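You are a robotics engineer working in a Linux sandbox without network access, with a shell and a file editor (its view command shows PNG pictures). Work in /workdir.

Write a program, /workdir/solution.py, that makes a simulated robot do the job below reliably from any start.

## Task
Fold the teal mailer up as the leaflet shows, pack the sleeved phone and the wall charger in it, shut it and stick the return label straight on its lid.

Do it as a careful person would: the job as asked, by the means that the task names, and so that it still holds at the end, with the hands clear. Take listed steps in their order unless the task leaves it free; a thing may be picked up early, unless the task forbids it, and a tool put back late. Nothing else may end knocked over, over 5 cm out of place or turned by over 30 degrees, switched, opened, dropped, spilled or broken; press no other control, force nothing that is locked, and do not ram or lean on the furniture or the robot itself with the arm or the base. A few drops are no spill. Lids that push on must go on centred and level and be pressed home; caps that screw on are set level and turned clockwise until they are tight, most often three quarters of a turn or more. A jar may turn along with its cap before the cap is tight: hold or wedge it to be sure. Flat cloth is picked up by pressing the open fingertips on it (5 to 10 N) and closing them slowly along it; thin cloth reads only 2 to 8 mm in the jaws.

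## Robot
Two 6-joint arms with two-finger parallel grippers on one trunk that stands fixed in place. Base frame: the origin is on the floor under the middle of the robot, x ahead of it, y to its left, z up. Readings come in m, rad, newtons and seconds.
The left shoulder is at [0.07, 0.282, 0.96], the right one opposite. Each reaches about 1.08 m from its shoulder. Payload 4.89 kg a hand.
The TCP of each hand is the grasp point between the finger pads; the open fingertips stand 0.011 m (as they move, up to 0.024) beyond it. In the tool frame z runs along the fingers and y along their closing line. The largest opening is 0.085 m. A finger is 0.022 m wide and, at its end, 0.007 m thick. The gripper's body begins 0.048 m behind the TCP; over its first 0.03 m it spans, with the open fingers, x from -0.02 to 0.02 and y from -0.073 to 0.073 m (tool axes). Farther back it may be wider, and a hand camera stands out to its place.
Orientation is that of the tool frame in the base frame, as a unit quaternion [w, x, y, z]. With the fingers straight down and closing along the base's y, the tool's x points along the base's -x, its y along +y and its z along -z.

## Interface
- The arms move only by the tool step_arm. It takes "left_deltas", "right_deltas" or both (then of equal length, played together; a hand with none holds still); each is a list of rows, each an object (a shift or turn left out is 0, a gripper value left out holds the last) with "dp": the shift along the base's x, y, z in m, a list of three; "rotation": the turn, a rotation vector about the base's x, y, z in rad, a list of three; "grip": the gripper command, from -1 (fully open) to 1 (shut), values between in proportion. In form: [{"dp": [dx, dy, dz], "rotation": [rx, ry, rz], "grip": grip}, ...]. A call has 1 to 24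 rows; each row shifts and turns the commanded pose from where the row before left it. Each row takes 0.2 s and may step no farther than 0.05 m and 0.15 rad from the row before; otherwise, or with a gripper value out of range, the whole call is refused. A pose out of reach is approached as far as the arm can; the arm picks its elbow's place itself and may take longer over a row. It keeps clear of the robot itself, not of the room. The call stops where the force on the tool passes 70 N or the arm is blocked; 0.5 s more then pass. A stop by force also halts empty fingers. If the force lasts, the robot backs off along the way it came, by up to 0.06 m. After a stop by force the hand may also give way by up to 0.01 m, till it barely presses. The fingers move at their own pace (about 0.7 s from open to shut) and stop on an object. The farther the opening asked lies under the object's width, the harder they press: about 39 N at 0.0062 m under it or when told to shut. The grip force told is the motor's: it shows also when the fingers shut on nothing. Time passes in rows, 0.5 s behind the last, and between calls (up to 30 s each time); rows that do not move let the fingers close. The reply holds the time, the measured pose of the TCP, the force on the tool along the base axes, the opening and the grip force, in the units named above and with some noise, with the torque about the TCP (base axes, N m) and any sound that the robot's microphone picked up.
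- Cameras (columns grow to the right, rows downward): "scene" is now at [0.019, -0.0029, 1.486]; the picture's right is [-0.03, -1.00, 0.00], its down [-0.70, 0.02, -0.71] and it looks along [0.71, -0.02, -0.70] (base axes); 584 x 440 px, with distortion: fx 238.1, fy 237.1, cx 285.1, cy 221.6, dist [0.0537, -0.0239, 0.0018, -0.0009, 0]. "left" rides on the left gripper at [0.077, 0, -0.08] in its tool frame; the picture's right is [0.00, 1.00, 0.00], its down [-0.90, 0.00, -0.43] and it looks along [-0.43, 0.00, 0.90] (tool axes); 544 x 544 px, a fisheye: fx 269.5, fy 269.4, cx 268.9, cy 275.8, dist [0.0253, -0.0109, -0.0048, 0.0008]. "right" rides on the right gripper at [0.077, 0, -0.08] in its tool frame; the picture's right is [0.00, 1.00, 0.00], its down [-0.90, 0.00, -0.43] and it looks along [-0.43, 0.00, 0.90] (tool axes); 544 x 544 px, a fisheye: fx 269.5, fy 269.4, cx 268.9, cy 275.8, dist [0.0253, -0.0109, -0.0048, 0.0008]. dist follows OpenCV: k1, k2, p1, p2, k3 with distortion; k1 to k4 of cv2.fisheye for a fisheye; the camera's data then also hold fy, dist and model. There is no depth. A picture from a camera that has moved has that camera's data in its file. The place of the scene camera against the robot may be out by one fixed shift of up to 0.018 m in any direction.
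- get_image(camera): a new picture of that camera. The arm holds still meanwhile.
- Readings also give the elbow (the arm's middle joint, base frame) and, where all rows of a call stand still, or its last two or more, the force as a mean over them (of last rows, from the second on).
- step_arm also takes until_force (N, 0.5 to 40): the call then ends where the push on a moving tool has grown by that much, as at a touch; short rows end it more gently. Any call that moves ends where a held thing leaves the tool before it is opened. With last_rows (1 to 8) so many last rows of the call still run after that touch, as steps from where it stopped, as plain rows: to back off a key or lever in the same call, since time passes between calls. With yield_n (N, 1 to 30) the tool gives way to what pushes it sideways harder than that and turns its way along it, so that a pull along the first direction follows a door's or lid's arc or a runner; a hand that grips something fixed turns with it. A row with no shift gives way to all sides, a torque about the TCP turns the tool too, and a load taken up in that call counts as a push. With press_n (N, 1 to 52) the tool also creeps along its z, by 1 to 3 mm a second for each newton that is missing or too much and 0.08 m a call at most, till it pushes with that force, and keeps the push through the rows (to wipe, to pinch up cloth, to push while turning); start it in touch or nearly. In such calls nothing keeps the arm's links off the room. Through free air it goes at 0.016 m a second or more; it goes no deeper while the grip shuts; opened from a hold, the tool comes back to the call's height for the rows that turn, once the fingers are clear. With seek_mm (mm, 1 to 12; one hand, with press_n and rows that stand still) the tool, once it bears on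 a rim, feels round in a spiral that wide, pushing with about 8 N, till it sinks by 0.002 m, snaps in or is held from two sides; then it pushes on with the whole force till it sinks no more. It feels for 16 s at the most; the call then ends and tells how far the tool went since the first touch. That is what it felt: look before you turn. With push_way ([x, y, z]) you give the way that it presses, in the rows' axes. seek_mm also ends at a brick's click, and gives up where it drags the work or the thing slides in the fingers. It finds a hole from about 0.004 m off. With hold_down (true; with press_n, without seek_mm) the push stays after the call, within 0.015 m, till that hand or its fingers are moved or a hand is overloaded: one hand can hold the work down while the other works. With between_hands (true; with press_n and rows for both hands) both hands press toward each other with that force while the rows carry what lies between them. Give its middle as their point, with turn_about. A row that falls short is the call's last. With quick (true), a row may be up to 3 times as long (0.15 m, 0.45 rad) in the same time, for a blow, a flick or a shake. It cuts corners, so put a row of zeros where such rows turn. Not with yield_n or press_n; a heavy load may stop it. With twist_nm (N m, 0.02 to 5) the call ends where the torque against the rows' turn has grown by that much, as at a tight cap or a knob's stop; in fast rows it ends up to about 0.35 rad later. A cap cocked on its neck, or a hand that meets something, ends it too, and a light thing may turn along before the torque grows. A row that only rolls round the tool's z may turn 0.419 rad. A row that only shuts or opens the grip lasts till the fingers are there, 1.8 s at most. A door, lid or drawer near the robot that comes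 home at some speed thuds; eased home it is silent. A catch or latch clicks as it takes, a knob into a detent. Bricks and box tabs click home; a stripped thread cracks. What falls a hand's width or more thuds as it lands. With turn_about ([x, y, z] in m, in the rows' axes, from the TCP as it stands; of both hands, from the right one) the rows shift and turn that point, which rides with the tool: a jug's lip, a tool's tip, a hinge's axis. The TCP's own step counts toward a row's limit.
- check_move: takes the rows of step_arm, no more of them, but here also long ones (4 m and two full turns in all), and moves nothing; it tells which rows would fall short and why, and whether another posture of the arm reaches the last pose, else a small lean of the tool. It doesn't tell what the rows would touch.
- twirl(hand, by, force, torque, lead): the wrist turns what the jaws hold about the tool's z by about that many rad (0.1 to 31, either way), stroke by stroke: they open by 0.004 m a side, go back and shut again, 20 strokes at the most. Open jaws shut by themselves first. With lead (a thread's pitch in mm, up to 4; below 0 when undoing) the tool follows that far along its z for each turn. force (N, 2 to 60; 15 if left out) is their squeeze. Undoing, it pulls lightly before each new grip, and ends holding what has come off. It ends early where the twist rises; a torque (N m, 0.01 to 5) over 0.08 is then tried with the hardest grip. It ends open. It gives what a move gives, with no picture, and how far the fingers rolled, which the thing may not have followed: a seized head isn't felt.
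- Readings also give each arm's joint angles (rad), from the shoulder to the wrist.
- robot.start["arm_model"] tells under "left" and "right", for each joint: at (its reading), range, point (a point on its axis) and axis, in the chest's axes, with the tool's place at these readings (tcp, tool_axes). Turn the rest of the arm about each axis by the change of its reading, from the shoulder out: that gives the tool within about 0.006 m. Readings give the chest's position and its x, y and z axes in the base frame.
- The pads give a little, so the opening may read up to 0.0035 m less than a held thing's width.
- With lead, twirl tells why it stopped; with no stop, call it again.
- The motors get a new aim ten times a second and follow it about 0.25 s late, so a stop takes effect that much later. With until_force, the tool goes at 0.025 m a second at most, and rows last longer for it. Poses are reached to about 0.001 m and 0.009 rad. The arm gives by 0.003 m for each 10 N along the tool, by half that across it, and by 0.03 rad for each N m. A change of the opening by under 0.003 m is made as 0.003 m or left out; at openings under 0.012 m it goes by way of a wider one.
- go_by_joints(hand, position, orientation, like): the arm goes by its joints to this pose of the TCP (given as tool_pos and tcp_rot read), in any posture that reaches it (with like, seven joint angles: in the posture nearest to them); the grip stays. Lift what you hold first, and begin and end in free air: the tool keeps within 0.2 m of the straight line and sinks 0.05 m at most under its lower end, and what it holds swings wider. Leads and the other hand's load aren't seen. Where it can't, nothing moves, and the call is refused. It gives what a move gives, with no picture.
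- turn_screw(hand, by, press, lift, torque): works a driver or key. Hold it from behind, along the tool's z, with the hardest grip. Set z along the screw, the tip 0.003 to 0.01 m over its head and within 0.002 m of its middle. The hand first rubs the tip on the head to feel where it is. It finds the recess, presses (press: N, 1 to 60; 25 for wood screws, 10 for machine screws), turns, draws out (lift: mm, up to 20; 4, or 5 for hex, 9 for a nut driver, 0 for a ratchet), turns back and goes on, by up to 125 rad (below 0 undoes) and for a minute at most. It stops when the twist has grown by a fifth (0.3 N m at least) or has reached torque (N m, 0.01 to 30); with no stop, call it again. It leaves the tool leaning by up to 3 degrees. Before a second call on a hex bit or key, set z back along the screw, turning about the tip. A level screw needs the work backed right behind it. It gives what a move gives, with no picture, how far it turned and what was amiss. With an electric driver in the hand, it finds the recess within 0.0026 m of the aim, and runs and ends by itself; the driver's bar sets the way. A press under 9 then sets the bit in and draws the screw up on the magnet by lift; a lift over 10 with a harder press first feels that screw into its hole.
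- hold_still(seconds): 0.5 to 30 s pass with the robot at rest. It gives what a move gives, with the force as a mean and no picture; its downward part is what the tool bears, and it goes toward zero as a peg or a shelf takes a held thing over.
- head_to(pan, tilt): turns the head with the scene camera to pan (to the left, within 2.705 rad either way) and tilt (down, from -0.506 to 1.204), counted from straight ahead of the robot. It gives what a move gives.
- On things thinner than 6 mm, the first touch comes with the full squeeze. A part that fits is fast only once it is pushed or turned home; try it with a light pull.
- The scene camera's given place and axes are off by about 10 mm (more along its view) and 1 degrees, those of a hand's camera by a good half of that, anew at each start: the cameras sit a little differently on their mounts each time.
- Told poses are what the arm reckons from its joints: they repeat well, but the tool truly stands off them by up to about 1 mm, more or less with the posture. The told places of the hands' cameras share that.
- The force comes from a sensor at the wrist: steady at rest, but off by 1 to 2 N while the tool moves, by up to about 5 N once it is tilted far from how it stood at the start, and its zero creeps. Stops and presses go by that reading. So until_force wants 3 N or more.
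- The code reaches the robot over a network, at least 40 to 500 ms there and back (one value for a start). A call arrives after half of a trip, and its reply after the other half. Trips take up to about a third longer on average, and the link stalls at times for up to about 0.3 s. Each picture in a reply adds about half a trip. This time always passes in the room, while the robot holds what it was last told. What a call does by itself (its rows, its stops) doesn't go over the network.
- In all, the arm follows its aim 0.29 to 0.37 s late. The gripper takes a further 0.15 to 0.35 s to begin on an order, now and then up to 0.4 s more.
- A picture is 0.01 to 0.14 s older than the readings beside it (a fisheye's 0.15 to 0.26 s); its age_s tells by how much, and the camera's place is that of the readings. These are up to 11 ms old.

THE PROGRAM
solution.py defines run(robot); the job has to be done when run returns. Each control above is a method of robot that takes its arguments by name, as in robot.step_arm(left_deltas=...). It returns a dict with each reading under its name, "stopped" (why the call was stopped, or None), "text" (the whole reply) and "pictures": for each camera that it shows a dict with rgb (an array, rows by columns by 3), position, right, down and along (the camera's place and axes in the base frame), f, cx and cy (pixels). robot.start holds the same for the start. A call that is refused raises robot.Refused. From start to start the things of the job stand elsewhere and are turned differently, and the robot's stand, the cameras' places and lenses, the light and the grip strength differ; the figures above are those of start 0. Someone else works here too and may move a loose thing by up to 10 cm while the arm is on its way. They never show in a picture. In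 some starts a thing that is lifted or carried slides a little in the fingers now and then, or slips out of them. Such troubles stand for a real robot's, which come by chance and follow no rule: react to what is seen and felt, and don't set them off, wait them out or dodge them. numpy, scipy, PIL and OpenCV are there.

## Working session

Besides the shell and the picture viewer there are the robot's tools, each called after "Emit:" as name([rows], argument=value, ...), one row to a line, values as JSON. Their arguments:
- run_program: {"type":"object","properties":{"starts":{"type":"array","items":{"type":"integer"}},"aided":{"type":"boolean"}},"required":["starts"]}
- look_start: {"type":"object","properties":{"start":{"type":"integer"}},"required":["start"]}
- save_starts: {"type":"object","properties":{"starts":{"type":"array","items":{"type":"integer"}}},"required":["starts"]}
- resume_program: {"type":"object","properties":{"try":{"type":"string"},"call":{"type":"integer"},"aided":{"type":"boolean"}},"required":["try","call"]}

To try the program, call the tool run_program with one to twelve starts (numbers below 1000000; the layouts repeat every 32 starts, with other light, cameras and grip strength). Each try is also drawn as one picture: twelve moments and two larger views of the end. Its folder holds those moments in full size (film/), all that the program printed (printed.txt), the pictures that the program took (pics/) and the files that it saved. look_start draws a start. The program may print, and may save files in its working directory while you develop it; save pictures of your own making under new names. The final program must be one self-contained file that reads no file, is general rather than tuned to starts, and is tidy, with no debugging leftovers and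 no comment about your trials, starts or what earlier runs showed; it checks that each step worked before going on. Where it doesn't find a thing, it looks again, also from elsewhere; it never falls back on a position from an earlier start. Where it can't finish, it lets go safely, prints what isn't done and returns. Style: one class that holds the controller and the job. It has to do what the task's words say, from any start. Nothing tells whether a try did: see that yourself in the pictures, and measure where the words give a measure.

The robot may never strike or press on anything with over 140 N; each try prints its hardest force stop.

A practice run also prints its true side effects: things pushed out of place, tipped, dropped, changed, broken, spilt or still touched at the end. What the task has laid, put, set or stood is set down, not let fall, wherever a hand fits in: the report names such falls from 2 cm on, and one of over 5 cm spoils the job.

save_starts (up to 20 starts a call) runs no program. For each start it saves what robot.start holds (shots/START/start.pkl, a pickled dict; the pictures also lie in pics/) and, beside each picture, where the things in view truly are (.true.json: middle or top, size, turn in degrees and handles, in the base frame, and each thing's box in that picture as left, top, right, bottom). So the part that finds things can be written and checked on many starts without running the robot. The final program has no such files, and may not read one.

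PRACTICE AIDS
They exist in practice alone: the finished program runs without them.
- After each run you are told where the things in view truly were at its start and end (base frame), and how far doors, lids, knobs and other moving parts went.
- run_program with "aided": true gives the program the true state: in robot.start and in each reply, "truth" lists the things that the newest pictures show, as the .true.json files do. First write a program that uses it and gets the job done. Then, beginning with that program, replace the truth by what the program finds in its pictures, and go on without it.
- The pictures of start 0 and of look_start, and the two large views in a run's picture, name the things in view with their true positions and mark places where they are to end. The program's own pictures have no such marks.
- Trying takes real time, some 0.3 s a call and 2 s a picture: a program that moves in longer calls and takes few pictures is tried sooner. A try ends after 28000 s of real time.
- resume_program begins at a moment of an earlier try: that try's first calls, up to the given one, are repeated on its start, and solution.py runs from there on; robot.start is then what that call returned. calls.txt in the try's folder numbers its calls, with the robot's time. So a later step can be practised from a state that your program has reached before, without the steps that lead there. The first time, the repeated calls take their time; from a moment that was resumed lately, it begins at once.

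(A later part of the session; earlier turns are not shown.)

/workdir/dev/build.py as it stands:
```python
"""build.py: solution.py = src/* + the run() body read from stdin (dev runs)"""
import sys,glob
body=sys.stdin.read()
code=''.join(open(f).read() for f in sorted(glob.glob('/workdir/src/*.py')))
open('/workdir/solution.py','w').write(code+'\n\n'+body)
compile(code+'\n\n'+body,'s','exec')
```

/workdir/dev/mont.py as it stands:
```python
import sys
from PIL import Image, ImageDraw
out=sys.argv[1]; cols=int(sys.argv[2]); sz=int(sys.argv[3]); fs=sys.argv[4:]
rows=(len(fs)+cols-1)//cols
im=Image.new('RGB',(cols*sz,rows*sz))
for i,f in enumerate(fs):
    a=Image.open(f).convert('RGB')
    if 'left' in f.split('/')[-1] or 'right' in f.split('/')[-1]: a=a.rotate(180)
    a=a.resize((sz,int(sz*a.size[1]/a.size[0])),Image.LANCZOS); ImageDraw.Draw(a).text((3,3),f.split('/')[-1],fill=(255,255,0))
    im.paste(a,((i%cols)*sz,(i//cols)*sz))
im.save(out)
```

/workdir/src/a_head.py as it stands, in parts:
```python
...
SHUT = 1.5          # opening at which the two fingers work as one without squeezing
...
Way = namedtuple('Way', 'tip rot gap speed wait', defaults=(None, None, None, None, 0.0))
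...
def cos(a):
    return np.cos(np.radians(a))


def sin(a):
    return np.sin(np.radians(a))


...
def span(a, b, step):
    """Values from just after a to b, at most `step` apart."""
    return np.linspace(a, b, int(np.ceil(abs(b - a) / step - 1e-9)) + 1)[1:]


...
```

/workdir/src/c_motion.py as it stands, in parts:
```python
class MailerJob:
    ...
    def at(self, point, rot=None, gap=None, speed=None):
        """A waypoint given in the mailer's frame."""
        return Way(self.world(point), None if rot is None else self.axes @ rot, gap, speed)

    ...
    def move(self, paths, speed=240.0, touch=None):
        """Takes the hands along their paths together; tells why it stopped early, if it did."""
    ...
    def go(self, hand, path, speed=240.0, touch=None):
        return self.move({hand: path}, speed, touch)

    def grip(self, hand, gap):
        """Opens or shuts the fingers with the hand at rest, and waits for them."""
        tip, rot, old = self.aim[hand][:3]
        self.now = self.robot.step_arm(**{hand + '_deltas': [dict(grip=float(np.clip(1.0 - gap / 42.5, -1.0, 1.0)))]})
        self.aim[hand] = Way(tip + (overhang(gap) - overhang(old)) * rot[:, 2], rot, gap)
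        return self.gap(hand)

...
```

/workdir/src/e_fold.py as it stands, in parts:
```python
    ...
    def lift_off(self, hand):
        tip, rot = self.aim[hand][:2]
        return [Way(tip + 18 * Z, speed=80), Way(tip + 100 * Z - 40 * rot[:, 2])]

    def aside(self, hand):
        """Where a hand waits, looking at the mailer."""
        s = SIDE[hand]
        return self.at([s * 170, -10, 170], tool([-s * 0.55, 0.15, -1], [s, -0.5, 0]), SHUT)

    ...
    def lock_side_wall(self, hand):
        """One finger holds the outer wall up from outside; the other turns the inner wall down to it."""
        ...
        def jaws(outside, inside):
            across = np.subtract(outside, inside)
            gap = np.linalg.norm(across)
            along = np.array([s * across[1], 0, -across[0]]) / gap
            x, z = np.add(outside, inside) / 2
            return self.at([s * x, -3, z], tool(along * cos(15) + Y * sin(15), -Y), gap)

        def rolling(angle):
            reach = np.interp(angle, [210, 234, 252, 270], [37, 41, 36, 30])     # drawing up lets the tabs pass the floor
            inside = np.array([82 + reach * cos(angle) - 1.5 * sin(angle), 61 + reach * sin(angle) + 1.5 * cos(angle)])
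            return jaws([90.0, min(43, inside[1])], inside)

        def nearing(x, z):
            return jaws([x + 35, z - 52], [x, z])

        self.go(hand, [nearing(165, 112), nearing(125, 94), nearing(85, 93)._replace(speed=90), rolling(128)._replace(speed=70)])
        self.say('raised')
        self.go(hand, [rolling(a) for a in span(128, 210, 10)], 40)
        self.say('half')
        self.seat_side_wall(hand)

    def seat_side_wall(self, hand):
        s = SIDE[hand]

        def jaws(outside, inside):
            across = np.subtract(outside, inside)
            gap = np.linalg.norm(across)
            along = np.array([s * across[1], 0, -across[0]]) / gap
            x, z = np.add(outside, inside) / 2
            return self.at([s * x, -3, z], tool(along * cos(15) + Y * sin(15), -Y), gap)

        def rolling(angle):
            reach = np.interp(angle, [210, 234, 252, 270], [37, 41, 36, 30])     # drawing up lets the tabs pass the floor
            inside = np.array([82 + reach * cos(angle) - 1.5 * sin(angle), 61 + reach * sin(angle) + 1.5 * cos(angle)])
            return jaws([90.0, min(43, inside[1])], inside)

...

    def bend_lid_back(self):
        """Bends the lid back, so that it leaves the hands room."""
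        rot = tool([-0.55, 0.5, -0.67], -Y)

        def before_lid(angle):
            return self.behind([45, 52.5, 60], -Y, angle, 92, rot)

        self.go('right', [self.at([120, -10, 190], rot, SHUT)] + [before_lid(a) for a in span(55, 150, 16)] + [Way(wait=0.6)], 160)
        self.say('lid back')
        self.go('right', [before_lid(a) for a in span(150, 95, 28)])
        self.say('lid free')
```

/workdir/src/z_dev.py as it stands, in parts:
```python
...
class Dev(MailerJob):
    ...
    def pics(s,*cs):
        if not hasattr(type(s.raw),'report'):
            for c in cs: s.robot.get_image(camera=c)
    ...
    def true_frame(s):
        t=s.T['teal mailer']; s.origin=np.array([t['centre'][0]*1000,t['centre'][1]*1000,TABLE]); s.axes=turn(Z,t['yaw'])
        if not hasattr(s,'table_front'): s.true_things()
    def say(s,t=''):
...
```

Emit:
resume_program(try="032_start0", call=55, aided=true)

```text
start 0: the program ran to its end; ended at 218 s after 28 calls; force stops 0; side effects: none; picture: runs/036_start0/film.png
truly, at the start (base frame, m): teal mailer middle [0.759, -0.109, 0.741], turned -109.0 degrees; sleeved phone middle [0.713, 0.157, 0.748], turned 75.0 degrees; teal mailer inside top [0.763, -0.111, 0.743], turned -109.0 degrees; wall charger middle [0.907, 0.265, 0.751], turned -97.0 degrees; return label middle [0.878, 0.15, 0.793], turned -120.0 degrees; teal mailer right front ear middle [0.648, -0.186, 0.741], turned to -0.0 degrees (shut 90.0, open 0.0); teal mailer right inner wall middle [0.701, -0.281, 0.741], turned to 0.0 degrees (shut 90.0, open 0.0); teal mailer right wall top middle [0.711, -0.251, 0.741], turned to 0.0 degrees (shut 90.0, open 0.0); teal mailer right outer wall middle [0.721, -0.221, 0.741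], turned to -0.0 degrees (shut 90.0, open 0.0); orange silicone pad middle [0.707, 0.423, 0.753], turned -90.0 degrees; teal mailer right back ear middle [0.8, -0.237, 0.741], turned to 0.0 degrees (shut 90.0, open 0.0); teal mailer front wall middle [0.682, -0.083, 0.741], turned to 0.0 degrees (shut 90.0, open 0.0); pressure plate middle [0.795, 0.423, 0.755], turned -90.0 degrees; grey press parts mat middle [0.811, 0.423, 0.745], turned -90.0 degrees; brass thumb nut middle [0.717, 0.524, 0.748], turned -90.0 degrees; teal mailer back wall middle [0.836, -0.135, 0.741], turned to -0.0 degrees (shut 90.0, open 0.0)
truly, at the end (base frame, m): teal mailer middle [0.644, -0.15, 0.741], turned -91.0 degrees; sleeved phone middle [0.713, 0.157, 0.748], turned 75.0 degrees; teal mailer inside top [0.648, -0.15, 0.743], turned -91.0 degrees; wall charger middle [0.907, 0.265, 0.751], turned -97.0 degrees; return label middle [0.878, 0.15, 0.793], turned -120.0 degrees; teal mailer right lid wing middle [0.716, -0.249, 0.847], turned to 6.3 degrees (shut 90.0, open 0.0); teal mailer left inner wall middle [0.647, -0.051, 0.809], turned to 38.6 degrees (shut 90.0, open 0.0); teal mailer left lid wing middle [0.723, -0.053, 0.846], turned to 0.0 degrees (shut 90.0, open 0.0); teal mailer left wall top middle [0.647, -0.026, 0.79], turned to 56.8 degrees (shut 90.0, open 0.0); teal mailer right wall top middle [0.642, -0.235, 0.799], turned to 93.2 degrees (shut 90.0, open 0.0); teal mailer left outer wall middle [0.647, -0.043, 0.764], turned to 51.5 degrees (shut 90.0, open 0.0); teal mailer right outer wall middle [0.642, -0.238, 0.771], turned to 89.5 degrees (shut 90.0, open 0.0); teal mailer left front ear middle [0.616, -0.064, 0.77], turned to 89.1 degrees (shut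 90.0, open 0.0); teal mailer right front ear middle [0.612, -0.234, 0.77], turned to 89.4 degrees (shut 90.0, open 0.0); teal mailer right inner wall middle [0.642, -0.231, 0.771], turned to 86.1 degrees (shut 90.0, open 0.0); teal mailer left back ear middle [0.677, -0.065, 0.77], turned to 88.1 degrees (shut 90.0, open 0.0)
truly, parts that move: teal mailer right front ear turns from 90 (shut) to 0 (open) degrees: -0 at the start, -0 to 90.1 on the way, 89.4 at the end; teal mailer right inner wall turns from 90 (shut) to 0 (open) degrees: 0 at the start, 0 to 110.1 on the way, 86.1 at the end; teal mailer right wall top turns from 90 (shut) to 0 (open) degrees: 0 at the start, 0 to 94.5 on the way, 93.2 at the end; teal mailer right outer wall turns from 90 (shut) to 0 (open) degrees: -0 at the start, -0 to 90.1 on the way, 89.5 at the end; teal mailer right back ear turns from 90 (shut) to 0 (open) degrees: 0 at the start, 0 to 0 on the way, 0 at the end; teal mailer front wall turns from 90 (shut) to 0 (open) degrees: 0 at the start, 0 to 88.4 on the way, 88.4 at the end; teal mailer back wall turns from 90 (shut) to 0 (open) degrees: -0 at the start, -0 to 88 on the way, 87.9 at the end; teal mailer left front ear turns from 90 (shut) to 0 (open) degrees: 89.1 at the start, 89 to 90.7 on the way, 89.1 at the end
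156.7 #2 shut: rT=70 rI=110 rO=90 rFE=90 B=84 F=88 lFE=89 lBE=88 rW=6 Lid=1 box(0 0 y0 t0) l(-20 6 6)F(1 -3 26)w0 r(85 -3 28)F(-6 2 -4)w10
   >> heard: click, click
158.3 #3 clicked: rT=81 rI=100 B=87 box(0 0 y0 t0) l(-20 6 6)F(1 -2 26)w0 r(85 -2 18)F(0 1 13)w10
164.8 #5 pressed: rT=94 rI=86 B=88 box(0 0 y0 t0) l(-20 6 6)F(2 -1 25)w0 r(82 -3 62)F(-2 -7 29)w0
166.0 #6 locked: rT=93 rFE=89 box(0 0 y0 t0) l(-20 6 6)F(1 -2 26)w0 r(85 -10 100)F(-0 0 0)w0
170.1 #7 lid back: B=84 Lid=-51 box(0 0 y0 t0) l(-20 6 6)F(1 -2 26)w0 r(45 128 112)F(-1 -1 2)w0
171.3 #8 lid free: B=88 Lid=-24 box(0 0 y0 t0) l(-20 6 6)F(1 -2 26)w0 r(45 49 154)F(-1 1 -0)w0
174.8 #10 resync left [ 0.9 -0.2 13.1]:  box(-1 -1 y0 t0) l(-170 -11 157)F(2 -0 1)w0 r(170 -10 170)F(-1 0 1)w0
181.8 #13 ready:  box(0 0 y0 t0) l(-235 -51 -24)F(2 -1 1)w0 r(20 5 6)F(-0 -5 29)w0
186.6 #14 up: lBE=89 lO=84 lI=6 lT=7 box(0 0 y0 t0) l(-99 -9 104)F(1 -0 1)w0 r(20 5 6)F(-0 -5 29)w0
191.5 #15 over: lFE=90 lBE=90 lO=90 lI=10 lT=99 box(0 0 y0 t0) l(-44 -10 52)F(2 0 2)w0 r(20 5 6)F(-0 -5 29)w0
193.9 #16 raised: lFE=89 lBE=88 lI=1 lT=54 box(0 0 y0 t0) l(-190 -22 130)F(2 -0 0)w0 r(20 5 6)F(-0 -5 29)w0
197.6 #18 raised: lFE=90 lBE=90 lI=2 box(0 0 y0 t0) l(-75 -4 66)F(-1 0 2)w56 r(20 5 6)F(-0 -5 29)w0
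200.2 #19 half: lI=22 lT=100 box(-0 1 y-1 t0) l(-70 -3 42)F(-1 1 2)w39 r(20 6 6)F(0 -4 29)w0
203.1 #20 shut: lFE=89 lBE=89 lO=89 lI=68 lT=94 box(-1 1 y0 t0) l(-81 -4 31)F(13 3 -1)w19 r(20 6 6)F(-1 -3 29)w0
204.6 #21 clicked:  box(-1 1 y0 t0) l(-81 -4 31)F(1 -5 36)w19 r(20 6 6)F(-2 -1 27)w0
211.6 #23 pressed: lFE=91 lBE=90 lO=54 lI=52 lT=66 box(-1 1 y0 t0) l(-83 -4 63)F(-3 -4 25)w0 r(20 6 6)F(-1 -1 27)w0
213.6 #24 locked: lFE=89 lBE=88 lO=52 lI=39 lT=57 box(-1 1 y0 t0) l(-85 -10 100)F(1 -0 -1)w0 r(20 6 6)F(-1 -3 28)w0
217.1 #28 end: Lid=-23 box(0 0 y0 t0) l(-171 -10 169)F(1 0 0)w0 r(169 -10 170)F(-1 -1 0)w0
```

```bash
cd /workdir; python3 - <<'E'
p='src/e_fold.py'; t=open(p).read()
a=t.index("        def rolling(angle):"); b=t.index("    def bend_lid_back")
t=t[:a]+'''        def rolling(angle):
            # Pushed near its foot, and slightly upward, the inner wall rides over the floor to the slots.
            reach = np.interp(angle, [190, 240, 270], [37, 51, 40])
            inside = np.array([82 + reach * cos(angle) - 1.5 * sin(angle), 61 + reach * sin(angle) + 1.5 * cos(angle)])
            return jaws([90.0, min(43, inside[1])], inside)

        def nearing(x, z):
            return jaws([x + 35, z - 52], [x, z])

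        self.go(hand, [nearing(165, 112), nearing(125, 94), nearing(85, 93)._replace(speed=90), rolling(128)._replace(speed=70)])
        self.say('raised')
        self.go(hand, [rolling(a) for a in span(128, 240, 10)], 45)
        self.say('half')
        self.go(hand, [rolling(a) for a in span(240, 264, 6)] + [rolling(270)._replace(gap=8, wait=0.6)], 25)
        self.say('shut')
        self.go(hand, [self.at([s * 85, -3, 6])], 25)
        self.say('clicked')
        self.grip(hand, 18)
        self.go(hand, [self.at([s * 85, -15, 75], speed=100), Way(gap=SHUT, wait=0.6), self.at([s * 83, -3, 69]),
                       self.at([s * 83, -3, 50], speed=30), Way(wait=0.2)])
        self.say('pressed')
        self.go(hand, [self.at([s * 85, -10, 100])])
        self.say('locked')

'''+t[b:]
open(p,'w').write(t)
E
cat dev/t1.py dev/lt.py; sed -n 55,90p runs/036_start0/calls.txt; cd dev; python3 t1.py 0 -0.15 | tail -50
```

```text
from lt import *
k=int(sys.argv[1]); y=float(sys.argv[2])
r,j,ns=make(k,y=y,over=16)
j.fold_walls()
r.save('/workdir/v/s2_%d.pkl'%k)
r.sheet('/workdir/v/a%d.png'%k,j.frames[-16:],cols=4,views=((-15,25),),size=400)
import sys,glob; sys.path.insert(0,'/workdir/dev')
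from lsim import *
def code(): return ''.join(open(f).read() for f in sorted(glob.glob('/workdir/src/*.py')))
def make(k=0,y=None,state=None,over=37,**kw):
    ns={}; exec(compile(code(),'sol','exec'),ns)
    box=None
    if y is not None:
        pad=layout(k)['orange silicone pad']['centre']; box=[pad[0]-.077+over/1000,y,-90]
    r=Robot(k,box=box,**kw)
    if state: r.load('/workdir/v/%s.pkl'%state)
    j=ns['Dev'](r); j.true_frame()
    for h in H: j.aim[h]=ns['Way'](r.p[h]*1000+r.R[h][:,2]*ns['overhang'](r.w[h]*1000),r.R[h],r.w[h]*1000)
    return r,j,ns
55 153.7 s step_arm
56 153.7 s get_image
57 156.7 s step_arm
58 158.3 s step_arm
59 160.5 s step_arm
60 164.8 s step_arm
61 166.0 s step_arm
62 170.1 s step_arm
63 171.3 s step_arm
64 171.3 s get_image
65 174.8 s step_arm
66 174.9 s get_image
67 177.7 s step_arm
68 181.8 s step_arm
69 186.6 s step_arm
70 191.5 s step_arm
71 193.9 s step_arm
72 193.9 s get_image
73 197.6 s step_arm
74 200.2 s step_arm
75 203.1 s step_arm
76 204.6 s step_arm
77 207.2 s step_arm
78 211.6 s step_arm
79 213.6 s step_arm
80 217.1 s step_arm
81 217.2 s get_image
82 217.3 s get_image
83 217.4 s get_image
102.7 #30 up: lFE=97 rO=83 rT=6 rI=6 box(-0 0 y0 t0) l(-16 7 5)F(-0 -0 23)w1 r(100 -8 102)F(1 -0 -1)w1
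        l.pad-base:23 r.fol-rI:2 r.pad-rI:1
107.5 #31 over: rO=90 rT=83 rI=29 box(-0 0 y0 t0) l(-16 7 5)F(-0 -0 23)w1 r(43 -8 53)F(-0 -0 3)w1
        l.pad-base:23 r.pad-rI:4
109.7 #32 raised: rO=43 rT=40 rI=4 box(-0 0 y0 t0) l(-16 7 5)F(-0 -0 23)w1 r(190 -20 130)F(0 0 0)w2
        l.pad-base:23 r.pad-rI:3
113.1 #33 back up: B=91 rFE=96 box(0 -0 y-0 t0) l(-16 7 5)F(-0 -0 23)w1 r(106 61 127)F(0 0 -0)w2
        l.pad-base:23 r.fol-rW:1
117.3 #34 front up: F=91 lBE=93 rBE=92 box(0 0 y0 t0) l(-16 7 5)F(-0 -0 23)w1 r(30 -62 51)F(0 -1 -1)w2
        l.pad-base:23 r.fol-rW:0 r.pad-F:1
118.9 #35 upright:  box(0 0 y0 t0) l(-16 7 5)F(-0 -0 23)w1 r(190 -90 120)F(0 0 0)w2
        l.pad-base:23 r.pad-F:1
121.5 #36 raised: rO=83 rT=49 rI=10 box(-0 0 y-0 t0) l(-16 7 5)F(-0 -0 23)w1 r(79 -3 66)F(8 -1 3)w57
        l.pad-base:23 r.pad-rI:2 r.pad-rO:7
124.7 #37 half: rFE=93 rO=88 rT=77 rI=77 box(-1 0 y-0 t0) l(-16 7 5)F(-0 -0 23)w1 r(74 -2 18)F(1 0 4)w32
        l.pad-base:23 r.pad-rO:8 r.pad-rI:3
   >> sound: a click
126.9 #38 shut: rFE=89 rBE=89 rO=89 rT=85 rI=94 box(-1 -0 y-0 t0) l(-16 7 5)F(-0 -0 23)w1 r(84 -3 18)F(-1 1 -6)w10
        l.pad-base:23 r.pad-rO:9 r.pad-rI:15
128.3 #39 clicked:  box(-1 -0 y-0 t0) l(-16 7 5)F(-0 -0 23)w1 r(84 -2 16)F(2 -2 19)w10
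        l.pad-base:23 r.pad-rO:9 r.pad-rI:15
132.6 #41 pressed: F=90 rT=84 rI=89 box(-1 0 y-0 t0) l(-16 7 5)F(-0 0 23)w1 r(84 -2 62)F(0 -3 26)w2
        l.pad-base:23 r.pad-rO:8 r.pad-rI:14 r.pad-rT:26
133.6 #42 locked:  box(-1 0 y0 t0) l(-16 7 5)F(-0 0 23)w1 r(85 -10 100)F(0 0 0)w2
        l.pad-base:23 r.pad-rT:26
137.6 #43 lid back: Lid=-59 box(-1 0 y0 t0) l(-16 7 5)F(0 0 23)w1 r(44 127 112)F(-0 -2 1)w1
        l.pad-base:23 r.pad-Lid:2
138.6 #44 lid free: Lid=-24 box(-1 0 y0 t0) l(-16 7 5)F(0 0 23)w1 r(45 50 153)F(0 0 0)w2
        l.pad-base:23 r.pad-Lid:2
147.6 #47 ready: lFE=96 rW=1 box(-1 0 y0 t0) l(-235 -56 -24)F(0 0 0)w1 r(18 7 5)F(1 -1 24)w1
        l.pad-base:23 r.pad-base:25
152.2 #48 up: lO=84 lT=6 lI=6 box(-1 1 y-0 t0) l(-100 -8 102)F(-1 -0 -1)w1 r(17 8 5)F(0 -0 23)w1
        r.pad-base:24 l.fol-lI:2 l.pad-lI:1
157.0 #49 over: B=90 lO=89 lT=66 lI=48 lW=-3 box(-0 1 y-0 t0) l(-43 -8 53)F(1 0 3)w1 r(17 8 5)F(0 -0 23)w1
        r.pad-base:23 l.pad-lI:5
159.2 #50 raised: lO=42 lT=29 lI=16 lW=-2 box(-0 1 y-0 t0) l(-190 -20 130)F(0 0 0)w2 r(17 8 5)F(0 -0 23)w1
        r.pad-base:23 l.pad-lI:3
162.0 #51 raised: Lid=-23 lBE=92 lO=88 lT=34 lI=20 box(0 0 y0 t0) l(-76 -3 67)F(-3 -0 2)w56 r(17 7 5)F(0 -0 23)w1
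        r.pad-base:23 l.pad-lI:2 l.pad-lO:3
165.2 #52 half: lFE=93 lO=89 lT=73 lI=81 box(0 0 y0 t0) l(-74 -2 18)F(-0 0 4)w32 r(17 7 5)F(0 -0 23)w1
        r.pad-base:23 l.pad-lO:5 l.pad-lI:3
   >> sound: a click
167.4 #53 shut: lFE=89 lBE=89 lT=85 lI=94 box(0 -0 y0 t0) l(-84 -3 18)F(1 1 -6)w10 r(17 7 5)F(0 -0 23)w1
        r.pad-base:23 l.pad-lO:6 l.pad-lI:15
168.8 #54 clicked: B=91 box(0 -0 y0 t0) l(-84 -2 15)F(-2 -2 19)w10 r(17 7 5)F(0 -0 23)w1
        r.pad-base:23 l.pad-lO:9 l.pad-lI:15
173.1 #56 pressed: F=89 lT=84 lI=89 box(0 0 y-0 t0) l(-84 -2 62)F(-0 -3 26)w2 r(17 7 5)F(-0 0 23)w1
        r.pad-base:23 l.pad-lO:8 l.pad-lI:14 l.pad-lT:26
174.1 #57 locked:  box(0 0 y-0 t0) l(-85 -10 100)F(0 0 0)w2 r(17 7 5)F(0 -0 23)w1
        r.pad-base:23 l.pad-lT:26
```

```bash
cd /workdir; python3 dev/build.py <<'EOF'
def run(robot):
    j=Dev(robot); j.pics('scene'); j.true_frame(); j.table_front=630
    j.lock_side_wall('left')
    j.move({'right':j.lift_off('right')+[j.aside('right')],'left':[j.aside('left')]}); j.pics('left','right','scene'); j.say('end')
EOF
```

```text
(no output)
```

Emit:
resume_program(try="036_start0", call=72, aided=true)

```text
start 0: the program ran to its end; ended at 217 s after 13 calls; force stops 0; side effects: none; picture: runs/037_start0/film.png
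truly, at the start (base frame, m): teal mailer middle [0.759, -0.109, 0.741], turned -109.0 degrees; sleeved phone middle [0.713, 0.157, 0.748], turned 75.0 degrees; teal mailer inside top [0.763, -0.111, 0.743], turned -109.0 degrees; wall charger middle [0.907, 0.265, 0.751], turned -97.0 degrees; return label middle [0.878, 0.15, 0.793], turned -120.0 degrees; teal mailer right front ear middle [0.648, -0.186, 0.741], turned to -0.0 degrees (shut 90.0, open 0.0); teal mailer right inner wall middle [0.701, -0.281, 0.741], turned to 0.0 degrees (shut 90.0, open 0.0); teal mailer right wall top middle [0.711, -0.251, 0.741], turned to 0.0 degrees (shut 90.0, open 0.0); teal mailer right outer wall middle [0.721, -0.221, 0.741], turned to -0.0 degrees (shut 90.0, open 0.0); orange silicone pad middle [0.707, 0.423, 0.753], turned -90.0 degrees; teal mailer right back ear middle [0.8, -0.237, 0.741], turned to 0.0 degrees (shut 90.0, open 0.0); teal mailer front wall middle [0.682, -0.083, 0.741], turned to 0.0 degrees (shut 90.0, open 0.0); pressure plate middle [0.795, 0.423, 0.755], turned -90.0 degrees; grey press parts mat middle [0.811, 0.423, 0.745], turned -90.0 degrees; brass thumb nut middle [0.717, 0.524, 0.748], turned -90.0 degrees; teal mailer back wall middle [0.836, -0.135, 0.741], turned to -0.0 degrees (shut 90.0, open 0.0)
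truly, at the end (base frame, m): teal mailer middle [0.646, -0.148, 0.741], turned -91.0 degrees; sleeved phone middle [0.713, 0.157, 0.748], turned 75.0 degrees; teal mailer inside top [0.65, -0.148, 0.743], turned -91.0 degrees; wall charger middle [0.907, 0.265, 0.751], turned -97.0 degrees; return label middle [0.878, 0.15, 0.793], turned -120.0 degrees; teal mailer right lid wing middle [0.715, -0.247, 0.847], turned to 6.3 degrees (shut 90.0, open 0.0); teal mailer left lid wing middle [0.722, -0.051, 0.846], turned to 0.0 degrees (shut 90.0, open 0.0); teal mailer left wall top middle [0.647, -0.063, 0.799], turned to 92.8 degrees (shut 90.0, open 0.0); teal mailer right wall top middle [0.644, -0.233, 0.799], turned to 93.2 degrees (shut 90.0, open 0.0); teal mailer left outer wall middle [0.647, -0.059, 0.771], turned to 89.5 degrees (shut 90.0, open 0.0); teal mailer right outer wall middle [0.644, -0.236, 0.771], turned to 89.5 degrees (shut 90.0, open 0.0); teal mailer left front ear middle [0.618, -0.062, 0.769], turned to 89.4 degrees (shut 90.0, open 0.0); teal mailer left inner wall middle [0.647, -0.067, 0.771], turned to 86.4 degrees (shut 90.0, open 0.0); teal mailer right front ear middle [0.614, -0.232, 0.769], turned to 89.4 degrees (shut 90.0, open 0.0); teal mailer right inner wall middle [0.644, -0.229, 0.771], turned to 86.1 degrees (shut 90.0, open 0.0); teal mailer tuck flap middle [0.75, -0.15, 0.916], turned to 0.0 degrees (shut 90.0, open 0.0)
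truly, parts that move: teal mailer right front ear turns from 90 (shut) to 0 (open) degrees: -0 at the start, -0 to 90.1 on the way, 89.4 at the end; teal mailer right inner wall turns from 90 (shut) to 0 (open) degrees: 0 at the start, 0 to 110.1 on the way, 86.1 at the end; teal mailer right wall top turns from 90 (shut) to 0 (open) degrees: 0 at the start, 0 to 94.5 on the way, 93.2 at the end; teal mailer right outer wall turns from 90 (shut) to 0 (open) degrees: -0 at the start, -0 to 90.1 on the way, 89.5 at the end; teal mailer right back ear turns from 90 (shut) to 0 (open) degrees: 0 at the start, 0 to 0 on the way, 0 at the end; teal mailer front wall turns from 90 (shut) to 0 (open) degrees: 0 at the start, 0 to 89.3 on the way, 89.3 at the end; teal mailer back wall turns from 90 (shut) to 0 (open) degrees: -0 at the start, -0 to 89.2 on the way, 89.2 at the end; teal mailer left front ear turns from 90 (shut) to 0 (open) degrees: 89.1 at the start, 89 to 90 on the way, 89.4 at the end
197.1 #2 raised: rI=86 B=88 F=88 rO=90 rFE=89 rT=93 Lid=-24 lI=2 lFE=90 lBE=90 rW=6 lT=54 lO=90 box(0 0 y0 t0) l(-75 -2 67)F(-2 -1 3)w56 r(20 5 6)F(-0 -5 29)w0
   >> stopped in row 9 (left hand): the held thing left the tool; the commanded pose is now the measured one
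203.5 #4 half: Lid=-23 lI=56 lT=99 box(1 1 y0 t0) l(-75 -3 16)F(2 -1 0)w32 r(20 6 6)F(0 1 5)w0
205.9 #5 shut: lI=108 lT=72 box(-2 2 y0 t1) l(-87 -3 19)F(5 0 -3)w10 r(19 6 7)F(-3 0 5)w0
   >> heard: click, click
207.4 #6 clicked: F=89 lI=100 lT=81 box(-2 2 y0 t0) l(-87 -3 16)F(-4 -5 20)w10 r(20 6 6)F(-1 1 3)w0
213.5 #8 pressed: B=89 lI=86 lT=94 box(-2 2 y0 t0) l(-83 -3 62)F(0 -5 24)w0 r(20 6 6)F(-2 2 3)w0
214.7 #9 locked: lFE=89 lBE=89 lT=93 box(-2 2 y0 t0) l(-86 -10 99)F(1 0 -1)w0 r(20 6 6)F(-2 0 4)w0
217.0 #13 end:  box(-2 2 y0 t0) l(-171 -9 170)F(2 -0 -0)w0 r(170 -10 170)F(-1 0 1)w0
```

```bash
cd /workdir
tail -5 runs/037_start0/calls.txt; ls runs/037_start0/pics; python3 dev/mont.py v/a.png 3 620 $(ls runs/037_start0/pics/*.png | tail -3)
```

```text
81 214.7 s step_arm
82 217.0 s step_arm
83 217.1 s get_image
84 217.2 s get_image
85 217.3 s get_image
100_scene.json
100_scene.png
101_scene.json
101_scene.png
113_left.json
113_left.png
114_right.json
114_right.png
115_scene.json
115_scene.png
```

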